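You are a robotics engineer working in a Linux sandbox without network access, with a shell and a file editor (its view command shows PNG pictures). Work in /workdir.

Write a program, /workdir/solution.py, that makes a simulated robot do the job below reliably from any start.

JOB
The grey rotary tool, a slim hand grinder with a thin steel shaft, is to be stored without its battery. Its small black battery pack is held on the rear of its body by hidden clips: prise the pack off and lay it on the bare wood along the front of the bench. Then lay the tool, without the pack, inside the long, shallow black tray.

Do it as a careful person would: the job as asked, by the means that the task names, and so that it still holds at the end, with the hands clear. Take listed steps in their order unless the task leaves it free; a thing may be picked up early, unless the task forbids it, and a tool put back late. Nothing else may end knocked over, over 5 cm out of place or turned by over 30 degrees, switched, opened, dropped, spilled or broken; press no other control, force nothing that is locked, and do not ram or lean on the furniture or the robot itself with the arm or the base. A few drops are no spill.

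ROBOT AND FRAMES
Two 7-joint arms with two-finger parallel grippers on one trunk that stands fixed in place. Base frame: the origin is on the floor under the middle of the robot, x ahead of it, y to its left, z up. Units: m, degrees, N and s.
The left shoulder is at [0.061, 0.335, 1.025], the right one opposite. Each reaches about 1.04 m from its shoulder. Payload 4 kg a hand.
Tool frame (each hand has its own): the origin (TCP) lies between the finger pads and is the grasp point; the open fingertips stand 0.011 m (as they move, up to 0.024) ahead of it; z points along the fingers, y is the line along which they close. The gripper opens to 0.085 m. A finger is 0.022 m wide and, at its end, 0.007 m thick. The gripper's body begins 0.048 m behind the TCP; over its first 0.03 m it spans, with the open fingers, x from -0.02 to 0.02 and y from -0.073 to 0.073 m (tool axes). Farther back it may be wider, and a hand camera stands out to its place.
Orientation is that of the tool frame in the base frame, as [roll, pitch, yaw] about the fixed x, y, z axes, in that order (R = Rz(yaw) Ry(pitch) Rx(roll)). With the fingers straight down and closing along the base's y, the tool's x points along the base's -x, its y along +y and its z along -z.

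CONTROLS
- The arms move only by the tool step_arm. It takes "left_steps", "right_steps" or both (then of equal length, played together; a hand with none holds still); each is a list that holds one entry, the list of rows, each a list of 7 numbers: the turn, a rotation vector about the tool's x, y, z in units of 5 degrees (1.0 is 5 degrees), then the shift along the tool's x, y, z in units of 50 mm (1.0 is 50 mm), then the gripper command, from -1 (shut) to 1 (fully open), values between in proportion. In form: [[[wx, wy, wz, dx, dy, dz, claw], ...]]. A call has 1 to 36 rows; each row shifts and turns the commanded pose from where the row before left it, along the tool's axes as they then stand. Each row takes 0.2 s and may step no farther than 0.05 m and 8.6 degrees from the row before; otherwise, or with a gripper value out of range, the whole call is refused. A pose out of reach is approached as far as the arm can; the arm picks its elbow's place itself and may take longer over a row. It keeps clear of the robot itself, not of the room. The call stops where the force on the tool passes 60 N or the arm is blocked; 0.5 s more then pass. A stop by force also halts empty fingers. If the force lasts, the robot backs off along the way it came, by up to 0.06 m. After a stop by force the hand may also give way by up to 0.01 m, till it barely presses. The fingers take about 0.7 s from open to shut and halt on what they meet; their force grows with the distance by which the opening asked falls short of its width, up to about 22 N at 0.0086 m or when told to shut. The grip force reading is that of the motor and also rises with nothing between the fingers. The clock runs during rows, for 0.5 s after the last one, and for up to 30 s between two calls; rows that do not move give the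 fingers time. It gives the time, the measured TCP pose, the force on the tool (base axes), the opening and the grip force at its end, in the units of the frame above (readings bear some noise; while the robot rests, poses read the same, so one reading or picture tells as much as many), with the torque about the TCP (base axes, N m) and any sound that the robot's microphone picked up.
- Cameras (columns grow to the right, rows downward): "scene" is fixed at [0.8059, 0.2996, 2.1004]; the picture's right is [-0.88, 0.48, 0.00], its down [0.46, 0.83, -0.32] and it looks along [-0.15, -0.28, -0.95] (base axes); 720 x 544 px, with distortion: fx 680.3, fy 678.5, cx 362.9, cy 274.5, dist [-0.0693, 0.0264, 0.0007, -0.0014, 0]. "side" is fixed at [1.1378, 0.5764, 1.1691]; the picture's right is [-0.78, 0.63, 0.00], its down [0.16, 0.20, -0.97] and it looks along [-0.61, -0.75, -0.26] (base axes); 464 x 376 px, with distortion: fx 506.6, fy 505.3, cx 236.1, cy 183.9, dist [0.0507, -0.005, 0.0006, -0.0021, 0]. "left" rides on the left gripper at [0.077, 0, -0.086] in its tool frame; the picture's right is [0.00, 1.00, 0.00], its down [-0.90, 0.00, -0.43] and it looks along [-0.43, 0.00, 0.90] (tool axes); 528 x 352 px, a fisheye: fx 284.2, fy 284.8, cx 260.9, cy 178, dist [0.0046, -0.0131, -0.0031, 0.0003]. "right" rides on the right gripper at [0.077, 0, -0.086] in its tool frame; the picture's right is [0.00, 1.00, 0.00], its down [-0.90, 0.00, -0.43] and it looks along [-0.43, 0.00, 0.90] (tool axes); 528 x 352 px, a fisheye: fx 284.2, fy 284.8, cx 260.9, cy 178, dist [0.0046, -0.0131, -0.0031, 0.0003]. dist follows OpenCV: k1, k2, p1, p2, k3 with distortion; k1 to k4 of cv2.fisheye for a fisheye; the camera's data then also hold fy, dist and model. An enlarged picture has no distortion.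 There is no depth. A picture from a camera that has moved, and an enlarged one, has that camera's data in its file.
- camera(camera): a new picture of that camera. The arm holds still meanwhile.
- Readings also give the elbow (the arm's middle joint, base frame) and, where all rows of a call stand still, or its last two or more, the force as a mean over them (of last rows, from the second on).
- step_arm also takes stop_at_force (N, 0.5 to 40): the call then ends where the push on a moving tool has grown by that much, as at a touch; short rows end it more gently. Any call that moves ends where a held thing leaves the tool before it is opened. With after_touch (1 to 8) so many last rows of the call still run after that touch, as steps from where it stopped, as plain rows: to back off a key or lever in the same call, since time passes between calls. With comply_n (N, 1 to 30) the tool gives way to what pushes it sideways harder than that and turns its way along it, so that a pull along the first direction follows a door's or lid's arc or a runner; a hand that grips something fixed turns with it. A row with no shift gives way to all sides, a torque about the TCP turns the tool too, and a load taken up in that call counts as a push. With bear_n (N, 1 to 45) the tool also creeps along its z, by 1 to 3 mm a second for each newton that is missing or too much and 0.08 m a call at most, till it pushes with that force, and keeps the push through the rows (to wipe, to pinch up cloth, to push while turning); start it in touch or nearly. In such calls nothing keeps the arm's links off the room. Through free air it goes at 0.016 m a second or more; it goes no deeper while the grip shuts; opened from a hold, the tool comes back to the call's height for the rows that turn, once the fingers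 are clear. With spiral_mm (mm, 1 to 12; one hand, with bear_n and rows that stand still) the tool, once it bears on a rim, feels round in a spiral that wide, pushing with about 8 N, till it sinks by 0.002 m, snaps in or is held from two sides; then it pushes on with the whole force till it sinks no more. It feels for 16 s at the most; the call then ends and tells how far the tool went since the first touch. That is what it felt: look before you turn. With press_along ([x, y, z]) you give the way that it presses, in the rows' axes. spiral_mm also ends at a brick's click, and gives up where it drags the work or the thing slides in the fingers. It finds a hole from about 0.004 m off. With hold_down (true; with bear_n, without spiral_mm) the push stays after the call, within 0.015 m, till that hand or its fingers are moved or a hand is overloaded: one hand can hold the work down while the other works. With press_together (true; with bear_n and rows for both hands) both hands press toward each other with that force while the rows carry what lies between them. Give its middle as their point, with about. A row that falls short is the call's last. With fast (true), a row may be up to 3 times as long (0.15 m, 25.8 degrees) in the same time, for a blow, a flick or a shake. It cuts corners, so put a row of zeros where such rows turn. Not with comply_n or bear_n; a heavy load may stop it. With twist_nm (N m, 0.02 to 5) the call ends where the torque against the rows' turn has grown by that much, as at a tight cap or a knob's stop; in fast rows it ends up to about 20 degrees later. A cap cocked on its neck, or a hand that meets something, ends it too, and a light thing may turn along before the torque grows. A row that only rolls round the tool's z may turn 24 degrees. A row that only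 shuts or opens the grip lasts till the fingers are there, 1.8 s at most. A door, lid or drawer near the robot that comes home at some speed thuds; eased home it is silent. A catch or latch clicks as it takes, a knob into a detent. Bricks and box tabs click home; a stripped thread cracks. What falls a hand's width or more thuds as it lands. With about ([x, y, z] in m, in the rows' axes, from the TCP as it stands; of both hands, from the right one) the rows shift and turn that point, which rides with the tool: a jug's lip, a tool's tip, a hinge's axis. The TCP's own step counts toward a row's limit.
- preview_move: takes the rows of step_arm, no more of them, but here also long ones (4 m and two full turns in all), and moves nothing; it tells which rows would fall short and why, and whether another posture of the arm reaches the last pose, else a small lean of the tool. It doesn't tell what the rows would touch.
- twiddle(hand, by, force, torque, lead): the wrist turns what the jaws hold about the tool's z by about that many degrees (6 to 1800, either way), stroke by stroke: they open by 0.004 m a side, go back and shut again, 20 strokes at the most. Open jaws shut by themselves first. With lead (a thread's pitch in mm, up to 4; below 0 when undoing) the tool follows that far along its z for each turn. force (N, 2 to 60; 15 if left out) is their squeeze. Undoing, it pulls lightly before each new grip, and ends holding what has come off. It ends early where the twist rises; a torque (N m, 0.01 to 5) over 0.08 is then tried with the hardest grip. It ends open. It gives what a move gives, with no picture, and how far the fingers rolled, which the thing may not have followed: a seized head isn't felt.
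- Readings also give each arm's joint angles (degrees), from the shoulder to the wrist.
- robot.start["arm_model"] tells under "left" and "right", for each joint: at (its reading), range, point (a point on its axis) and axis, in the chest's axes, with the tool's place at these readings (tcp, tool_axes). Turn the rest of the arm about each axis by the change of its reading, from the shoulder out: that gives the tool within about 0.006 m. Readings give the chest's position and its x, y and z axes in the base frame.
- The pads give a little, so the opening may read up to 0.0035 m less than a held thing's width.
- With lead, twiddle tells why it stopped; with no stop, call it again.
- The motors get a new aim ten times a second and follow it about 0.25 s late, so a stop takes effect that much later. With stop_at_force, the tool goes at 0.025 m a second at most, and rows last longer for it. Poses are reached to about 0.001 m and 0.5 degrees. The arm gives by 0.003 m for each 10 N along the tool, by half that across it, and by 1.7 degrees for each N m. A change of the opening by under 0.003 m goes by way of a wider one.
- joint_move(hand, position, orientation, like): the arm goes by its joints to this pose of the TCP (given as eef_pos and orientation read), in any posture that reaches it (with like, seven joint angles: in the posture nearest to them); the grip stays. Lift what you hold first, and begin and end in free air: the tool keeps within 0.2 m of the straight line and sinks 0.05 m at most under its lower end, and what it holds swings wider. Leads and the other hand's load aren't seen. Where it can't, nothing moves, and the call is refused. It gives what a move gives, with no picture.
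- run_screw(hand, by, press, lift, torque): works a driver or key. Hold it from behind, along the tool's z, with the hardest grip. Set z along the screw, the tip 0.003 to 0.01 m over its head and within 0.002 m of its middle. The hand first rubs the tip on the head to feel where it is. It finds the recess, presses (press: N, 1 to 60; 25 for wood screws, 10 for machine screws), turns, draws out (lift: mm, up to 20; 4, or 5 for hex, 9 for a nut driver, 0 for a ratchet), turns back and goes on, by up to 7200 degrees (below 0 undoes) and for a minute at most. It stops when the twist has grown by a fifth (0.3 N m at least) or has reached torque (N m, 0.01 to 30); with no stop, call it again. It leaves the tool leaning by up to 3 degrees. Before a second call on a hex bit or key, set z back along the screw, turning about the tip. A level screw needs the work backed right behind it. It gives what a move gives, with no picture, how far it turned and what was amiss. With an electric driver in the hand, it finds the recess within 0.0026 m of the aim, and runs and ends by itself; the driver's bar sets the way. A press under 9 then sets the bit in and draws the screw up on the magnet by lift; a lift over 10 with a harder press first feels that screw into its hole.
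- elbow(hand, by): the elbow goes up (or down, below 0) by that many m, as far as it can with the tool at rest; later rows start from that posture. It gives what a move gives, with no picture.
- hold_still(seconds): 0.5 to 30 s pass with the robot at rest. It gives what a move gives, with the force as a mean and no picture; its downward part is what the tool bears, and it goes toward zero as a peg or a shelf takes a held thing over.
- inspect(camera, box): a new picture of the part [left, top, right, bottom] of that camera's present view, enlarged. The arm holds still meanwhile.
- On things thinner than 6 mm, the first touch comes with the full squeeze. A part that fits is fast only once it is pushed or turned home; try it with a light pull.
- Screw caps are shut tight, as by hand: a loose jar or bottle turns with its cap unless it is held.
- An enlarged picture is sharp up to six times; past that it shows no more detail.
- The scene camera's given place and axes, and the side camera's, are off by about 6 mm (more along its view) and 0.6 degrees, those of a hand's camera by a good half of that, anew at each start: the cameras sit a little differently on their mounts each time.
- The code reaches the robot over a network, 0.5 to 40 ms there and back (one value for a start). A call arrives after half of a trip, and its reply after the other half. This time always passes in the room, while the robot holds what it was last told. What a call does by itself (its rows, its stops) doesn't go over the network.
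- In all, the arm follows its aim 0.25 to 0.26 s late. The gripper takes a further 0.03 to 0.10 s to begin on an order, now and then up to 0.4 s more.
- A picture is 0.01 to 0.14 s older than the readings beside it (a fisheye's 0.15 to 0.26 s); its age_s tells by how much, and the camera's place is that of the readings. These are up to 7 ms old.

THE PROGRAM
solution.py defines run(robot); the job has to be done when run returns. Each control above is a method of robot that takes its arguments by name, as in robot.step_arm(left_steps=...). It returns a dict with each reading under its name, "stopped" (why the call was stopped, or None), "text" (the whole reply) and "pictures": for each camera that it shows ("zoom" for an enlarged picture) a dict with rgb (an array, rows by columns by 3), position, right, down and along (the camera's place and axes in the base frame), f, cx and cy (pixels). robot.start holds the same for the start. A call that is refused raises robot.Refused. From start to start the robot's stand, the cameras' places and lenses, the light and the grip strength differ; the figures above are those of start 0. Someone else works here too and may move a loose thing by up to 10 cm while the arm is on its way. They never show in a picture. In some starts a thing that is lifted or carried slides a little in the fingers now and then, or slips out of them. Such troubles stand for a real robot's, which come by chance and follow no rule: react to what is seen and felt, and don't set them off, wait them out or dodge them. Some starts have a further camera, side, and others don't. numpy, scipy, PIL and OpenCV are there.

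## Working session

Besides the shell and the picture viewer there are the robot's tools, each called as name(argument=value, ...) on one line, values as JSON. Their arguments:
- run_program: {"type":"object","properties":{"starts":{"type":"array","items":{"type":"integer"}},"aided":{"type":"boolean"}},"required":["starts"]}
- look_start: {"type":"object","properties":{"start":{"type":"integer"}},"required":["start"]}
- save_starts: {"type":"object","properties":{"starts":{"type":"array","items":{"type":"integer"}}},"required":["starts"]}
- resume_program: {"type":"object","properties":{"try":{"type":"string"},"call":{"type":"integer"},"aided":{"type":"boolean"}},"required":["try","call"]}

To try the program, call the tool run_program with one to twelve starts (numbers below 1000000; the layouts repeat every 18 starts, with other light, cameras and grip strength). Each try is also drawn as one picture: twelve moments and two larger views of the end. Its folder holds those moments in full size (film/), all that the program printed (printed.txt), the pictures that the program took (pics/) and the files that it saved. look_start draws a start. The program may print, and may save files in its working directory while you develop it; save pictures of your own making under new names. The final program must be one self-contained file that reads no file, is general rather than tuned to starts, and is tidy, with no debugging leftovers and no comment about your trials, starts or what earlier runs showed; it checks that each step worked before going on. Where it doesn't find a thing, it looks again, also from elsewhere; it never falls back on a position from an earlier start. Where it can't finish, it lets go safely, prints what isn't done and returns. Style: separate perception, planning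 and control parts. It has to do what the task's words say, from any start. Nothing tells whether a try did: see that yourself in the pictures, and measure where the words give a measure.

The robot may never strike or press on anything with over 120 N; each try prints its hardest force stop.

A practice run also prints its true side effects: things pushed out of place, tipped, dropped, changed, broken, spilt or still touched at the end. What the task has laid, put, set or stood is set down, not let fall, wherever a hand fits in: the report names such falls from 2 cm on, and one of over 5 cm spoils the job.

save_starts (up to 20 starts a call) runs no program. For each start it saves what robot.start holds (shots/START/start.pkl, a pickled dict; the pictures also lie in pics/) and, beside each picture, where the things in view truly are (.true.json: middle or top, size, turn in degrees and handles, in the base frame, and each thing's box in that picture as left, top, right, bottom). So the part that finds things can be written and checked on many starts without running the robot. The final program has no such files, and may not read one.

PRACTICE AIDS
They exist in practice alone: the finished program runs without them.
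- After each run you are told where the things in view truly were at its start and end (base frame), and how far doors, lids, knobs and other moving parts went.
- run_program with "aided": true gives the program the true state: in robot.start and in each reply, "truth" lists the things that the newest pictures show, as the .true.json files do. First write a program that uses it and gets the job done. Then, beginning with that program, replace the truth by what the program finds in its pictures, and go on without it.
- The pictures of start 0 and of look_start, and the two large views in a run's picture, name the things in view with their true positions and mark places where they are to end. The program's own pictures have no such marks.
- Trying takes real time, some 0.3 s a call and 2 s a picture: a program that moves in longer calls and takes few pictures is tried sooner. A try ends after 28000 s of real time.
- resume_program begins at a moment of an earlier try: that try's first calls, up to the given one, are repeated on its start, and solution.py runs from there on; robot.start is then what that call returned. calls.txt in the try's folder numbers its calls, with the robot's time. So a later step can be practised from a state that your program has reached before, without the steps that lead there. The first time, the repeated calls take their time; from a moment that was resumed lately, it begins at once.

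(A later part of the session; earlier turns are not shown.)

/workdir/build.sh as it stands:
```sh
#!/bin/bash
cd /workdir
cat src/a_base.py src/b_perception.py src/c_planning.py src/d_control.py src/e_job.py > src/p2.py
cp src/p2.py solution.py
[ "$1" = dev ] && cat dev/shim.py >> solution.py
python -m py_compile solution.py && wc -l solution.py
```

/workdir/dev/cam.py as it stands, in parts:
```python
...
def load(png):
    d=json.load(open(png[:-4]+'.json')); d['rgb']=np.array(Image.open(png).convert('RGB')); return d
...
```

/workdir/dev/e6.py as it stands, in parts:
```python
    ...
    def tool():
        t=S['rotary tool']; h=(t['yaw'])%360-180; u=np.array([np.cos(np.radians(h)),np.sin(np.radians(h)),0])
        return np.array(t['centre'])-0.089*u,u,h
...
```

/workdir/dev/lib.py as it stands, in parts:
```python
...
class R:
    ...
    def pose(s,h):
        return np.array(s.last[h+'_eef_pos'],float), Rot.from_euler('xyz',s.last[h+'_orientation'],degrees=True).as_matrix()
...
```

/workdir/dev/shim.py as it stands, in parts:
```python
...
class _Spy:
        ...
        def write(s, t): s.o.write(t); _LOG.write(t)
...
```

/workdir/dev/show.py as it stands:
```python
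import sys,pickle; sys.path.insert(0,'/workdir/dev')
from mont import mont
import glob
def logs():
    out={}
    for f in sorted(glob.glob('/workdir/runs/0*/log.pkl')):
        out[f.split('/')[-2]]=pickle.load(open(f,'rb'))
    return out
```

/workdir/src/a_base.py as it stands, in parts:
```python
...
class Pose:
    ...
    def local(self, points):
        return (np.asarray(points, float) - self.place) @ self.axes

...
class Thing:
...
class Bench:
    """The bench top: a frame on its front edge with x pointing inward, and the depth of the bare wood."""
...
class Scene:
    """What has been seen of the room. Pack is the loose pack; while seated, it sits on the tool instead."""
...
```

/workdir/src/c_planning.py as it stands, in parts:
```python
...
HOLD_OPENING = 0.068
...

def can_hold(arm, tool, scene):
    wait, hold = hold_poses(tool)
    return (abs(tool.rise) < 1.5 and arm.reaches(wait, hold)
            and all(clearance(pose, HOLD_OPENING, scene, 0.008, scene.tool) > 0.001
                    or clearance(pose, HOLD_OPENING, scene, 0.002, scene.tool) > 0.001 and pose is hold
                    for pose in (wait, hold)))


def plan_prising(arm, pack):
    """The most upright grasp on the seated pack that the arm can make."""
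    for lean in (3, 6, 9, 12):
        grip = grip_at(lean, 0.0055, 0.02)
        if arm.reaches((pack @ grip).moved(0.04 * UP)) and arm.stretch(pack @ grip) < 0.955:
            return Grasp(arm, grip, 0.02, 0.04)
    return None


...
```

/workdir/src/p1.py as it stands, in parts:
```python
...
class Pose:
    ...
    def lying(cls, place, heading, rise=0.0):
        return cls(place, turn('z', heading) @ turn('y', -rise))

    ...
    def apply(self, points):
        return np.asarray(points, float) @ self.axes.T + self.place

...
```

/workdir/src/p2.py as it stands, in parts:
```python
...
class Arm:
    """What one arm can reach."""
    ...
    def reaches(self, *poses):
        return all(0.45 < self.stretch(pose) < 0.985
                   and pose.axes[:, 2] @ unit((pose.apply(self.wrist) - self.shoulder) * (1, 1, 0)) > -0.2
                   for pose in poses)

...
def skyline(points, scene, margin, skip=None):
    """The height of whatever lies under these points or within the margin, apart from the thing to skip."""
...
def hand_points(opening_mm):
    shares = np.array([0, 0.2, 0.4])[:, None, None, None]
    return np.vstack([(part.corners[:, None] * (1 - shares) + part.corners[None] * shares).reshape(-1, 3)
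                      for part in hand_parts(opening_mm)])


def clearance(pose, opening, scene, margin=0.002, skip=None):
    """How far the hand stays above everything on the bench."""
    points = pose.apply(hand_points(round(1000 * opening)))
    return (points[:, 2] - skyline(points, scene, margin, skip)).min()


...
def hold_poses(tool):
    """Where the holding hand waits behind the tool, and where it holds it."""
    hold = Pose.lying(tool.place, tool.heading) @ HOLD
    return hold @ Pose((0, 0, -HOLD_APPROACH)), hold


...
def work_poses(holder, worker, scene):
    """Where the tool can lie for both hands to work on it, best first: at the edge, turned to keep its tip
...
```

```bash
cd /workdir; cat src/e_job.py; cat dev/shim.py
```

```text
# ----------------------------------------------------------------------------------------------- job

class Job:
    def __init__(self, robot):
        self.body = Body(robot)
        self.hands = list(self.body.hands.values())
        self.arms = [hand.arm for hand in self.hands]
        self.scene = None
        self.holder = self.worker = None
        self.pack_last_at = None

    # Looking

    def other(self, hand):
        return self.hands[self.hands[0] is hand]

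    def park(self, hand):
        hand.travel(parking(hand.arm), FULL_OPENING, self.scene)

    def bring(self, hand, pose, opening=FULL_OPENING):
        """Take the hand to the pose, after parking the other one if that is idle and in the way."""
        other = self.other(hand)
        place = other.pose.place
        if not other.held_width and (self.scene.bench.inboard(place) > -0.12 or abs(place[1] - pose.place[1]) < 0.27):
            self.park(other)
        hand.travel(pose, opening, self.scene)

    def overhead(self):
        return self.body.view(self.body.picture('scene'))

    def look_at(self, hand, place, heading):
        """A close view of the place, with this hand's camera if the arm reaches, else with the other's."""
        for hand in (hand, self.other(hand)):
            pose = None if hand.held_width else viewpoint(hand.arm, place, heading)
            if pose:
                self.bring(hand, pose)
                self.calibrate(hand, place)
                return hand.view()
        return None

    def calibrate(self, hand, place):
        """Find the offset of the hand's camera, once, at a pose where its fingertips show against the wood."""
        if hand.camera_offset is not None:
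            return
        bench, pose = self.scene.bench, hand.pose
        hand.calibrate()
        for shift in (0.0, 0.1, -0.1, 0.2, -0.2):
            spot = bench.frame.apply((0.6 * bench.depth, bench.along(place) + shift, 0))
            elsewhere = viewpoint(hand.arm, spot, bench.frame.heading)
            if hand.camera_offset is None and elsewhere:
                self.bring(hand, elsewhere)
                hand.calibrate()
        if hand.camera_offset is None:
            hand.camera_offset = np.zeros(3)
        self.bring(hand, pose)

    def places_to_search(self, find, last):
        """Where the thing was last, then where the overhead camera shows it, then all along the bench."""
        if last is not None:
            yield last
        for hand in self.hands:
            self.park(hand)
        thing = find(self.overhead(), self.scene)
        if thing:
            yield thing.middle
        bench = self.scene.bench
        for along in sorted(np.arange(-0.5, 0.51, 0.25), key=lambda y: 0 if last is None else abs(y - bench.along(last))):
            yield bench.frame.apply((bench.depth / 2, along, 0))

    def seek(self, hand, find, last, name, heading=None):
        """The thing as a hand's camera shows it from right above, and that view."""
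        for place in self.places_to_search(find, last):
            for _ in range(3):
                view = self.look_at(hand, place, self.scene.bench.frame.heading if heading is None else heading)
                thing = view and find(view, self.scene)
                if not thing:
                    break
                centred = np.linalg.norm((thing.middle - place)[:2]) < 0.04
                if centred and (heading is None or abs(wrap(thing.pose.heading - heading)) < 15):
                    return thing, view
                place, heading = thing.middle, None if heading is None else thing.pose.heading
        raise Setback(f'the {name} is nowhere to be seen')

    def seek_tool(self, hand, find=find_tool):
        last = self.scene.tool
        self.scene.tool, view = self.seek(hand, find, last and last.middle, 'tool', last.pose.heading if last else 0.0)
        return view

    def seek_tray(self, hand):
        self.scene.tray, view = self.seek(hand, find_tray, self.scene.tray.middle, 'tray')
        return view

    def seek_pack(self, hand):
        self.scene.pack, view = self.seek(hand, find_loose_pack, self.pack_last_at, 'pack')
        self.pack_last_at = self.scene.pack.middle
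        return view

    def track_tool(self, hand, distance, degrees):
        """Look at the tool once more from where the hand is; it must still be where it was thought to be."""
        view, expected = hand.view(), self.scene.tool.pose
        self.scene.tool = required(find_tool(view, self.scene), 'the tool is no longer in view')
        if not self.scene.tool.pose.near(Pose.lying(expected.place, expected.heading, self.scene.tool.pose.rise), distance, degrees):
            raise Setback('the tool has moved')
        return view

    def first_views(self):
        yield self.overhead()
        for hand in self.hands:
            self.park(hand)
        yield self.overhead()
        for hand, inward in product(self.hands, (0.25, 0.0)):
            hand.travel(Pose(hand.arm.shoulder + (0.45, -inward * hand.arm.side, 0.18), leaning(45)), FULL_OPENING, None)
            yield hand.view()
            self.park(hand)

    # The steps

    def survey(self):
        """Find the tray, the bench and the tool from afar, then measure the bench from close by."""
        self.scene = None
        for view in self.first_views():
            tray = find_tray_at_any_height(view)
            bench = tray and find_bench(view, tray.pose.place[2] - TRAY.size[2] / 2)
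            if bench:
                break
        scene = self.scene = Scene(required(bench, 'the bench with the tray is nowhere to be seen'), tray)
        scene.tool = find_tool(view, scene)
        side = np.sign(scene.tool.pose.place[1] - tray.pose.place[1] if scene.tool else -tray.pose.place[1])
        view = self.seek_tool(max(self.hands, key=lambda hand: side * hand.arm.side), find_tool_at_any_height)
        scene.bench = refine_bench(view, bench, scene.tool.pose.place[2] - TOOL_RADIUS)
        scene.tray = Thing(TRAY, tray.pose.moved((scene.bench.top - bench.top) * UP))
        side = np.sign(scene.tool.pose.place[1] - tray.pose.place[1])
        self.holder, self.worker = sorted(self.hands, key=lambda hand: side * hand.arm.side)

    def deal_with_pack(self):
        """Get the pack onto the bare wood, from the tool or from wherever it has fallen."""
        scene = self.scene
        view = self.seek_tool(self.worker)
        scene.seated = find_seated_pack(view, scene) is not None
        if scene.seated:
            self.prise_pack()
        else:
            self.pick_up_pack()

    def hold_tool(self):
        """Take the tool by its rear and slide it to where both hands can work. Returns a view of it there."""
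        scene, holder = self.scene, self.holder
        ends = work_poses(holder.arm, self.worker.arm, scene)
        if not ends:
            raise Setback('there is no room on the bench to work on the tool')
        if not can_hold(holder.arm, scene.tool.pose, scene):
            self.transfer_tool(*plan_transfer(self.arms, scene, list(enumerate(ends[:12:3]))))
            self.seek_tool(self.worker)
            if not can_hold(holder.arm, scene.tool.pose, scene):
                raise Setback("the tool's rear is out of reach")
        holder.travel(hold_poses(scene.tool.pose)[0], HOLD_OPENING, scene)
        self.track_tool(self.worker, 0.006, 4)
        if holder.feel_toward(hold_poses(scene.tool.pose)[1], 6) > 0.006:
            raise Setback('the holding hand met something')
        self.track_tool(self.worker, 0.008, 6)
        holder.shut_on(TOOL_WIDTH)
        grip = scene.tool.pose.inverse() @ holder.pose
        holder.move(ends[0] @ Pose((grip.place[0], 0, grip.place[2]), HOLD.axes), step=0.012, degrees=3)
        scene.tool = Thing(TOOL, ends[0])
        return self.seek_tool(self.worker)

    def prise_pack(self):
        scene, worker = self.scene, self.worker
        view = self.hold_tool()
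        seat = scene.tool.pose @ SEAT
        grasp = required(plan_prising(worker.arm, seat), 'the pack is out of reach')
        spot = required(plan_pack_spot(grasp, Thing(SEATED_PACK, seat), scene, view), 'there is no free wood for the pack')
        worker.travel((seat @ grasp.grip).moved(0.04 * UP), grasp.opening, scene)
        seen = find_seated_pack(worker.view(), scene)
        pack = Thing(SEATED_PACK, Pose(seen.pose.place, seat.axes) if seen else seat)
        self.take(worker, pack, grasp)
        self.pack_last_at = pack.middle
        grip = pack.pose.inverse() @ worker.pose
        worker.prise()
        scene.seated, scene.pack = False, pack
        self.lay_pack(worker, grip, spot)
        self.holder.release()

    def pick_up_pack(self):
        scene = self.scene
        view = self.seek_pack(self.worker)
        grasp = plan_pack_grasp(self.arms, scene)
        if grasp is None:
            self.seek_tool(self.worker)
            self.hold_tool()
            raise Setback('the pack lay too close to the tool to be picked up')
        hand, expected = self.body.hands[grasp.arm.name], scene.pack
        if hand.camera_offset is None:
            self.look_at(hand, expected.middle, scene.bench.frame.heading)
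        spot = required(plan_pack_spot(grasp, expected, scene, view), 'there is no free wood for the pack')
        self.bring(hand, (expected.pose @ grasp.grip).moved(HOVER * UP), grasp.opening)
        seen = required(find_loose_pack(hand.view(), scene), 'the pack is no longer in view')
        self.pack_last_at = seen.middle
        if np.linalg.norm((seen.middle - expected.middle)[:2]) > 0.008:
            raise Setback('the pack has moved')
        if seen.shape is expected.shape:
            scene.pack = Thing(seen.shape, Pose(seen.pose.place, expected.pose.axes))
        self.take(hand, scene.pack, grasp)
        self.lay_pack(hand, scene.pack.pose.inverse() @ hand.pose, spot)

    def take(self, hand, thing, grasp):
        """From above the thing, come down round it and shut the fingers."""
        pose = thing.pose @ grasp.grip
        hand.move(pose.moved((hand.pose.place[2] - pose.place[2]) * UP))
        short = hand.feel_toward(pose, 5)
        if short > 0.007:
            raise Setback('the fingers met something on the way down')
        if short > 0.002:
            hand.move(hand.pose.moved(0.0015 * UP))
        hand.shut_on(grasp.width)

    def lay_pack(self, hand, grip, spot):
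        scene = self.scene
        try:
            hand.move(*[pose @ grip for pose in carry_path(scene, scene.pack, spot, 0.007)], step=0.025)
            hand.set_down(spot @ grip, 3)
        finally:
            self.pack_last_at, scene.pack = (hand.pose @ grip.inverse()).place, None
        hand.release()
        scene.pack = find_loose_pack(hand.view(), scene)
        if scene.pack is None:
            self.seek_pack(hand)
        if not pack_on_wood(scene):
            raise Setback('the pack does not lie on the bare wood')

    def transfer_tool(self, grasp, end, into_tray=False):
        """Pick the tool up and set it down at the end pose; in the tray, that pose goes with the tray."""
        scene = self.scene
        hand = self.body.hands[required(grasp, 'neither hand can carry the tool there').arm.name]
        if hand.camera_offset is None:
            self.look_at(hand, scene.tool.middle, scene.tool.pose.heading)
        self.bring(hand, (scene.tool.pose @ grasp.grip).moved(HOVER * UP), grasp.opening)
        self.track_tool(hand, 0.008, 4)
        self.take(hand, scene.tool, grasp)
        self.track_tool(hand, 0.014, 10)
        grip = in_fingers(hand.pose, scene.tool.pose)
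        try:
            for _ in range(4):
                carried = Thing(TOOL, hand.pose @ grip.inverse())
                scene.tool = carried
                hand.move(*[pose @ grip for pose in carry_path(scene, carried, end, 0.014)], step=0.025)
                grip, moved_end = self.check_over_target(hand, grip, end, into_tray)
                settled, end = moved_end.near(end, 0.008, 3), moved_end
                if settled:
                    break
            hand.move((end @ grip).moved(((hand.pose @ grip.inverse()).place[2] - end.place[2]) * UP))
            hand.set_down(end @ grip, 4)
        finally:
            scene.tool = Thing(TOOL, resting(hand.pose @ grip.inverse(), scene))
        hand.release()
        return hand

    def check_over_target(self, hand, grip, end, into_tray):
        """The grip and the end pose, corrected if the tool has slid in the fingers or the tray has moved."""
        scene, view = self.scene, hand.view()
        expected = hand.pose @ grip.inverse()
        held = find_held_tool(view, expected)
        if held and not held.pose.near(expected, 0.0025, 2):
            grip = in_fingers(hand.pose, held.pose)
        if into_tray:
            tray = find_tray(view, scene) or required(find_tray(self.overhead(), scene), 'the tray is no longer in view')
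            known = scene.tray.pose
            pose = Pose.lying(tray.pose.place, known.heading + wrap(tray.pose.heading - known.heading, 180))
            if not pose.near(known, 0.008, 2.5):
                scene.tray, end = Thing(TRAY, pose), pose @ known.inverse() @ end
        return grip, end

    def store_tool(self):
        scene = self.scene
        self.seek_tool(self.holder)
        self.seek_tray(self.holder)
        ends = [(cost, scene.tray.pose @ pose) for cost, pose in tray_poses(scene)]
        grasp, end = plan_transfer(self.arms, scene, ends)
        if grasp is None and tool_margin(scene) > 0:
            return
        if grasp is None:
            self.seek_tool(self.worker)
            self.hold_tool()
            raise Setback('the tool had to be moved before it could be carried to the tray')
        hand = self.transfer_tool(grasp, end, into_tray=True)
        view = self.seek_tray(hand)
        scene.tool = required(find_tool(view, scene), 'the tool does not show in the tray')
        if tool_margin(scene) < 0.004:
            raise Setback('the tool does not lie well inside the tray')

    def check_from_afar(self):
        """Whether the overhead camera shows the pack on the wood, and the tool in the tray."""
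        view, seen = self.overhead(), Scene(self.scene.bench, self.scene.tray, self.scene.tool, seated=False)
        seen.tray = find_tray(view, seen)
        if seen.tray is None:
            return False, False
        seen.tool = find_tool(view, seen)
        seen.pack = find_loose_pack(view, seen)
        return seen.pack is not None and pack_on_wood(seen), seen.tool is not None and tool_margin(seen) > 0

    def check_pack(self):
        self.seek_pack(self.worker)
        if not pack_on_wood(self.scene):
            raise Setback('the pack no longer lies on the bare wood')

    def check_tool(self):
        self.scene.tool = find_tool(self.seek_tray(self.holder), self.scene) or self.scene.tool
        self.seek_tool(self.holder)
        if tool_margin(self.scene) < 0:
            raise Setback('the tool no longer lies in the tray')

    # Carrying on after setbacks

    def let_go(self):
        """Set down whatever is held and back both hands away from the bench."""
        for hand in sorted(self.hands, key=lambda hand: hand is self.holder):
            try:
                if hand.held_width:
                    hand.feel_toward(hand.pose.moved(-0.06 * UP), 3)
            except Setback as setback:
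                print(f'While letting go: {setback}.')
            if hand.held_width or (self.scene and hand.pose.place[2] < self.scene.bench.top + 0.085):
                hand.release()

    def park_hands(self):
        for hand in self.hands:
            self.park(hand)

    def attempt(self, step, tries):
        for _ in range(tries):
            try:
                step()
                return True
            except Setback as setback:
                print(f'Setback: {setback}.')
            try:
                self.let_go()
            except Setback as setback:
                print(f'While letting go: {setback}.')
        return False

    def do(self):
        """Do the job. Returns what is left undone."""
        pack_laid = tool_laid = False
        if self.attempt(self.survey, 3):
            for _ in range(3):
                pack_laid = pack_laid or self.attempt(self.deal_with_pack, 7)
                if self.scene.seated:
                    break
                tool_laid = tool_laid or self.attempt(self.store_tool, 7)
                if not (pack_laid and tool_laid):
                    break
                self.attempt(self.park_hands, 2)
                pack_seen, tool_seen = self.check_from_afar()
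                pack_laid = pack_seen or self.attempt(self.check_pack, 1)
                tool_laid = tool_seen or self.attempt(self.check_tool, 1)
                if pack_laid and tool_laid:
                    break
        self.attempt(self.park_hands, 2)
        return [name for name, done in (('laying the pack on the bare wood', pack_laid),
                                        ('laying the tool in the tray', tool_laid)) if not done]


def run(robot):
    undone = Job(robot).do()
    print(f'Not done: {"; ".join(undone)}.' if undone else 'Done: the pack lies on the wood and the tool in the tray.')


# ---- development shim: records calls and pictures, prints estimates beside the truth
import pickle as _pk, sys as _sys, time as _time, traceback as _tb
_run = run
class _Spy:
    def __init__(s, robot):
        s.r = robot; s.start = robot.start; s.Refused = robot.Refused; s.log = []; s.last = robot.start; s.truth = {}; s.note(robot.start)
    def note(s, x):
        for t in x.get('truth') or []:
            if 'centre' in t and t['name'] in ('rotary tool', 'black tool tray', 'rotary tool battery pack'): s.truth[t['name'][-4:]] = t
    def __getattr__(s, name):
        def call(**k):
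            who = [f.name for f in _tb.extract_stack()[:-1] if f.name not in ('ask', 'act', 'follow', 'go_through', 'picture', 'attempt', 'do', 'run', 'w')][-3:]
            x = getattr(s.r, name)(**k); s.note(x)
            if name == 'camera':
                s.log.append(dict(tag='/'.join(who), cam=k['camera'], pic=x['pictures'][k['camera']], truth=x.get('truth'), read={a: b for a, b in s.last.items() if a not in ('pictures', 'truth', 'text')}))
                print('  pic', len(s.log) - 1, k['camera'], '/'.join(who), {n: (t['centre'], t['yaw'], t['tilt']) for n, t in s.truth.items()}, file=_LOG)
            elif name == 'preview_move':
                if 'short' in x['text']: print('  preview', x['text'][:170], file=_LOG)
            else:
                s.last = x; h = k.get('hand') or ('left' if 'left_steps' in k else 'right')
                ex = [l for l in x['text'].split('\n') if not l.startswith(('time', 'left_', 'right_', 'chest', 'left joints', 'right joints'))]
                print('%6.1f' % x['time'], '/'.join(who), h[0], x[h + '_eef_pos'], 'F', x.get(h + '_mean force', x[h + '_wrist_force']), 'w', x[h + '_grip_width'], 'j', [round(a) for a in x[h + '_joint angles']], ex or '', file=_LOG)
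            return x
        return call
def _wrap(name, key):
    f = globals()[name]
    def w(view, *a):
        t0 = _time.process_time(); r = f(view, *a); txt = 'None'
        if r is not None:
            txt = '%s h %.1f rise %.1f rate %.2f' % (np.round(r.pose.place, 4), r.pose.heading, r.pose.rise, edge_rating(view, r.shape, r.pose, 0.001 if key != 'tray' else 0.002)(r.pose))
            t = _SPY.truth.get(key)
            if t:
                c = r.pose.apply((0.004, 0, 0)) if key == 'tool' else r.pose.place
                txt += ' ERR %s %.1f' % (np.round((c - t['centre']) * 1000, 1), wrap(r.pose.heading - t['yaw'], 90 if key == 'pack' else 180))
            if key == 'pack': txt += ' size %s' % (r.shape.size * 1000).round()
        print('    ', name, txt, '%.1fs' % (_time.process_time() - t0), file=_LOG)
        return r
    globals()[name] = w
    return w
def run(robot):
    global _LOG, _SPY
    _LOG = open('log.txt', 'w', buffering=1); _SPY = _Spy(robot)
    for n in ('find_tool', 'find_tool_at_any_height', 'find_held_tool'): _wrap(n, 'tool')
    for n in ('find_tray', 'find_tray_at_any_height'): _wrap(n, 'tray')
    for n in ('find_seated_pack', 'find_loose_pack'): _wrap(n, 'pack')
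    Job.seek_tool.__defaults__ = (find_tool,)
    for n in ('camera_offset', 'refine_bench', 'find_bench', 'tool_margin', 'plan_transfer', 'plan_pack_grasp'):
        def mk(f, n):
            def w(*a):
                t0 = _time.process_time(); r = f(*a); q = r
                if isinstance(r, Bench): q = (r.frame.place.round(4), round(r.frame.heading, 1), round(r.depth, 3))
                if n == 'plan_transfer' and r[0]: q = (r[0].arm.name, r[0].opening, r[0].grip.place.round(4), r[0].grip.axes[:, 2].round(2), r[1].place.round(3), r[1].axes[:, 2].round(2), round(r[1].heading))
                if n == 'plan_pack_grasp' and r: q = (r.arm.name, r.opening, r.grip.place.round(4), r.grip.axes[:, 2].round(2))
                print('    ', n, q, '%.1fs' % (_time.process_time() - t0), file=_LOG); return r
            return w
        globals()[n] = mk(globals()[n], n)
    class Tee:
        def __init__(s, o): s.o = o
        def write(s, t): s.o.write(t); _LOG.write(t)
        def flush(s): s.o.flush()
    _sys.stdout = Tee(_sys.stdout)
    try:
        _run(_SPY)
    finally:
        _pk.dump(_SPY.log, open('log.pkl', 'wb')); print('time', _SPY.last['time']); _sys.stdout = _sys.stdout.o
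```

```bash
cd /workdir; cat dev/t9.py; cat dev/data.py; cat > dev/t10.py <<'EOF'
import sys,pickle; sys.path.insert(0,'/workdir/src'); import numpy as np, p2 as M
st=pickle.load(open('/workdir/shots/0/start.pkl','rb'))
L,R=M.Arm('left',st),M.Arm('right',st)
bench=M.Bench(M.Pose.lying((0.68,0,0.86),0),0.25)
tray=M.Thing(M.TRAY,M.Pose.lying((0.8,0.1,0.869),90))
sc=M.Scene(bench,tray,M.Thing(M.TOOL,M.Pose.lying((0.732,-0.2,0.877),0)))
for p in [sc.tool.pose]+M.work_poses(L,R,sc)[:1]:
    sc.tool=M.Thing(M.TOOL,p)
    w,h=M.hold_poses(p)
    print(p.place,p.heading,L.reaches(w,h),[ (round(M.clearance(q,o,sc,m,sc.tool),4)) for q in (w,h) for m in (0.008,0.002) for o in (0.068,0.034)])
    pts=h.apply(M.hand_points(68)); c=pts[:,2]-M.skyline(pts,sc,0.002,sc.tool); i=np.argsort(c)[:4]; print(h.local(pts[i]).round(4),pts[i].round(4),c[i])
EOF
python dev/t10.py
```

```text
from data import *
import p2 as M, time
np.set_printoptions(precision=3,suppress=True)
s=pickle.load(open('/workdir/shots/0/start.pkl','rb'))
L,R=M.Arm('left',s),M.Arm('right',s); print(L.shoulder,L.length,L.wrist,L.roll_sign,R.roll_sign)
for tx,ty in ((0.736,-0.2),(0.736,-0.15),(0.686,-0.15)):
    sc=M.Scene(M.Bench(M.Pose((tx-0.056,0,0.86)),0.25),M.Thing(M.TRAY,M.Pose.lying((tx+0.064,ty+0.3,0.869),90)),M.Thing(M.TOOL,M.Pose.lying((tx-0.004,ty,0.877),0)))
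    t=time.time(); W=M.work_poses(L,R,sc); print('work',len(W),W[0].place,'hold',M.can_hold(L,sc.tool.pose,sc),M.can_hold(L,W[0],sc),M.plan_prising(R,W[0]@M.SEAT).grip.axes[:,2],time.time()-t)
    print('view',M.viewpoint(R,sc.tool.middle,0).place,M.viewpoint(L,sc.tray.middle,0).axes[:,2])
    sc.tool=M.Thing(M.TOOL,W[0]); sc.seated=False
    print('view',M.viewpoint(R,sc.tool.middle,-25).axes[:,2],M.viewpoint(L,sc.tool.middle,-25).axes[:,2])
    t=time.time(); g,e=M.plan_transfer([L,R],sc,[(c,sc.tray.pose@p) for c,p in M.tray_poses(sc)]); print(g.arm.name,g.opening,g.grip.place,g.grip.axes[:,2],e.place,e.heading,e.axes[:,2],time.time()-t)
    print([ (p.place.round(3).tolist()) for p in M.carry_path(sc,sc.tool,e,0.014)][::5])
import sys,pickle,glob; sys.path[:0]=['/workdir/dev','/workdir/src']
import numpy as np
from show import logs
from scipy.spatial.transform import Rotation as Rot
def th(e,n):
    c=[t for t in e['truth'] if t['name']==n and 'size' in t]
    c.sort(key=lambda t:'centre' not in t)
    return c[0] if c else None
def truth(e,M):
    o={}
    t=th(e,'rotary tool')
    if t:
        p=M.Pose.lying(t['centre'],t['yaw']-180); o['tool']=p.moved(-0.004*p.axes[:,0]); o['tool_tilt']=t['tilt']
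    t=th(e,'black tool tray')
    if t:
        c=np.array(t.get('centre',t.get('top'))); c[2]=0.86; o['tray']=M.Pose.lying(c,t['yaw']+180)
    t=th(e,'rotary tool battery pack')
    if t: o['pack']=M.Pose.lying(t['centre'],t['yaw']-180); o['pack_tilt']=t['tilt']
    return o
def hand(e,M,h='right'):
    r=e['read']; return M.Pose(r[h+'_eef_pos'],Rot.from_euler('xyz',r[h+'_orientation'],degrees=True).as_matrix()), r[h+'_grip_width']
def good():
    return {k[4:]:v for k,v in logs().items() if k.startswith(('009','010')) and not k.endswith(('start4','start11'))}
[ 0.732 -0.2    0.877] 0.0 True [np.float64(0.9809), np.float64(0.9809), np.float64(0.9809), np.float64(0.9809), np.float64(0.005), np.float64(-0.0452), np.float64(0.005), np.float64(0.0028)]
[[0.011  0.0415 0.0165]
 [0.011  0.0415 0.0165]
 [0.011  0.034  0.0165]
 [0.011  0.034  0.0165]] [[ 0.6847 -0.1585  0.865 ]
 [ 0.6847 -0.1585  0.865 ]
 [ 0.6847 -0.166   0.865 ]
 [ 0.6847 -0.166   0.865 ]] [0.00502005 0.00502005 0.00502005 0.00502005]
[ 0.77203616 -0.21592255  0.877     ] -25.000000000000004 True [np.float64(0.029), np.float64(0.0267), np.float64(0.029), np.float64(0.0267), np.float64(0.005), np.float64(-0.0452), np.float64(0.005), np.float64(0.0028)]
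[[0.011  0.0415 0.0165]
 [0.011  0.0415 0.0165]
 [0.011  0.0415 0.0165]
 [0.011  0.0415 0.0165]] [[ 0.7467 -0.1583  0.865 ]
 [ 0.7467 -0.1583  0.865 ]
 [ 0.7467 -0.1583  0.865 ]
 [ 0.7467 -0.1583  0.865 ]] [0.00502005 0.00502005 0.00502005 0.00502005]
```

```bash
cd /workdir; python - <<'EOF'
import re
p='src/c_planning.py'; s=open(p).read()
a=s.index('def can_hold'); b=s.index('def plan_prising')
s=s[:a]+'''def can_hold(arm, scene):
    poses = hold_poses(scene.tool.pose)
    return (abs(scene.tool.pose.rise) < 1.5 and arm.reaches(*poses)
            and all(clearance(pose, HOLD_OPENING, scene, 0.006, scene.tool) > 0.001 for pose in poses))


'''+s[b:]
open(p,'w').write(s)
p='src/e_job.py'; s=open(p).read()
s=s.replace('can_hold(holder.arm, scene.tool.pose, scene)','can_hold(holder.arm, scene)')
open(p,'w').write(s)
EOF
./build.sh dev
```

```text
1455 solution.py
```

run_program(starts=[1], aided=true)

```text
start 1: the program ran to its end; ended at 169 s after 108 calls; force stops 0; side effects: none; picture: runs/011_start1/film.png
truly, at the start (base frame, m): rotary tool middle [0.736, -0.15, 0.877], turned 180.0 degrees; bench front strip top [0.805, 0.45, 0.86], turned -90.0 degrees; black tool tray top [0.8, 0.15, 0.863], turned -90.0 degrees; rotary tool battery pack middle [0.692, -0.15, 0.901], turned 180.0 degrees; rotary tool switch middle [0.763, -0.15, 0.897], slid to 0.0 (shut 0.0, open 0.012); black tool tray middle [0.8, 0.15, 0.869], turned -90.0 degrees
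truly, at the end (base frame, m): rotary tool middle [0.807, 0.103, 0.881], turned -90.0 degrees; bench front strip top [0.805, 0.45, 0.86], turned -90.0 degrees; black tool tray top [0.8, 0.15, 0.863], turned -90.0 degrees
truly, parts that move: rotary tool switch slides from 0 (shut) to 12 (open) mm: 0 at the start, 0 to 0 on the way, 0 at the end; rotary tool spindle turns from 0 (shut) to 360 (open) degrees: 0 at the start, 0 to 0 on the way, -0 at the end; top tool chest drawer slides from 0 (shut) to 375 (open) mm: 0 at the start, 0 to 0 on the way, 0 at the end; spare pot's shaft turns from 0 (shut) to 300 (open) degrees: 0 at the start, 0 to 0 on the way, 0 at the end; soldering station switch turns from -20 (shut) to 20 (open) degrees: -20 at the start, -20 to -20 on the way, -20 at the end; heat dial turns from 0 (shut) to 180 (open) degrees: 0 at the start, 0 to 0 on the way, 0 at the end; second tool chest drawer slides from 0 (shut) to 375 (open) mm: 0 at the start, 0 to 0 on the way, 0 at the end; third tool chest drawer slides from 0 (shut) to 375 (open) mm: 0 at the start, 0 to 0 on the way, 0 at the end
Setback: the left hand did not get there: out of reach.
Setback: the tool has moved.
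Done: the pack lies on the wood and the tool in the tray.
time 169.3
```

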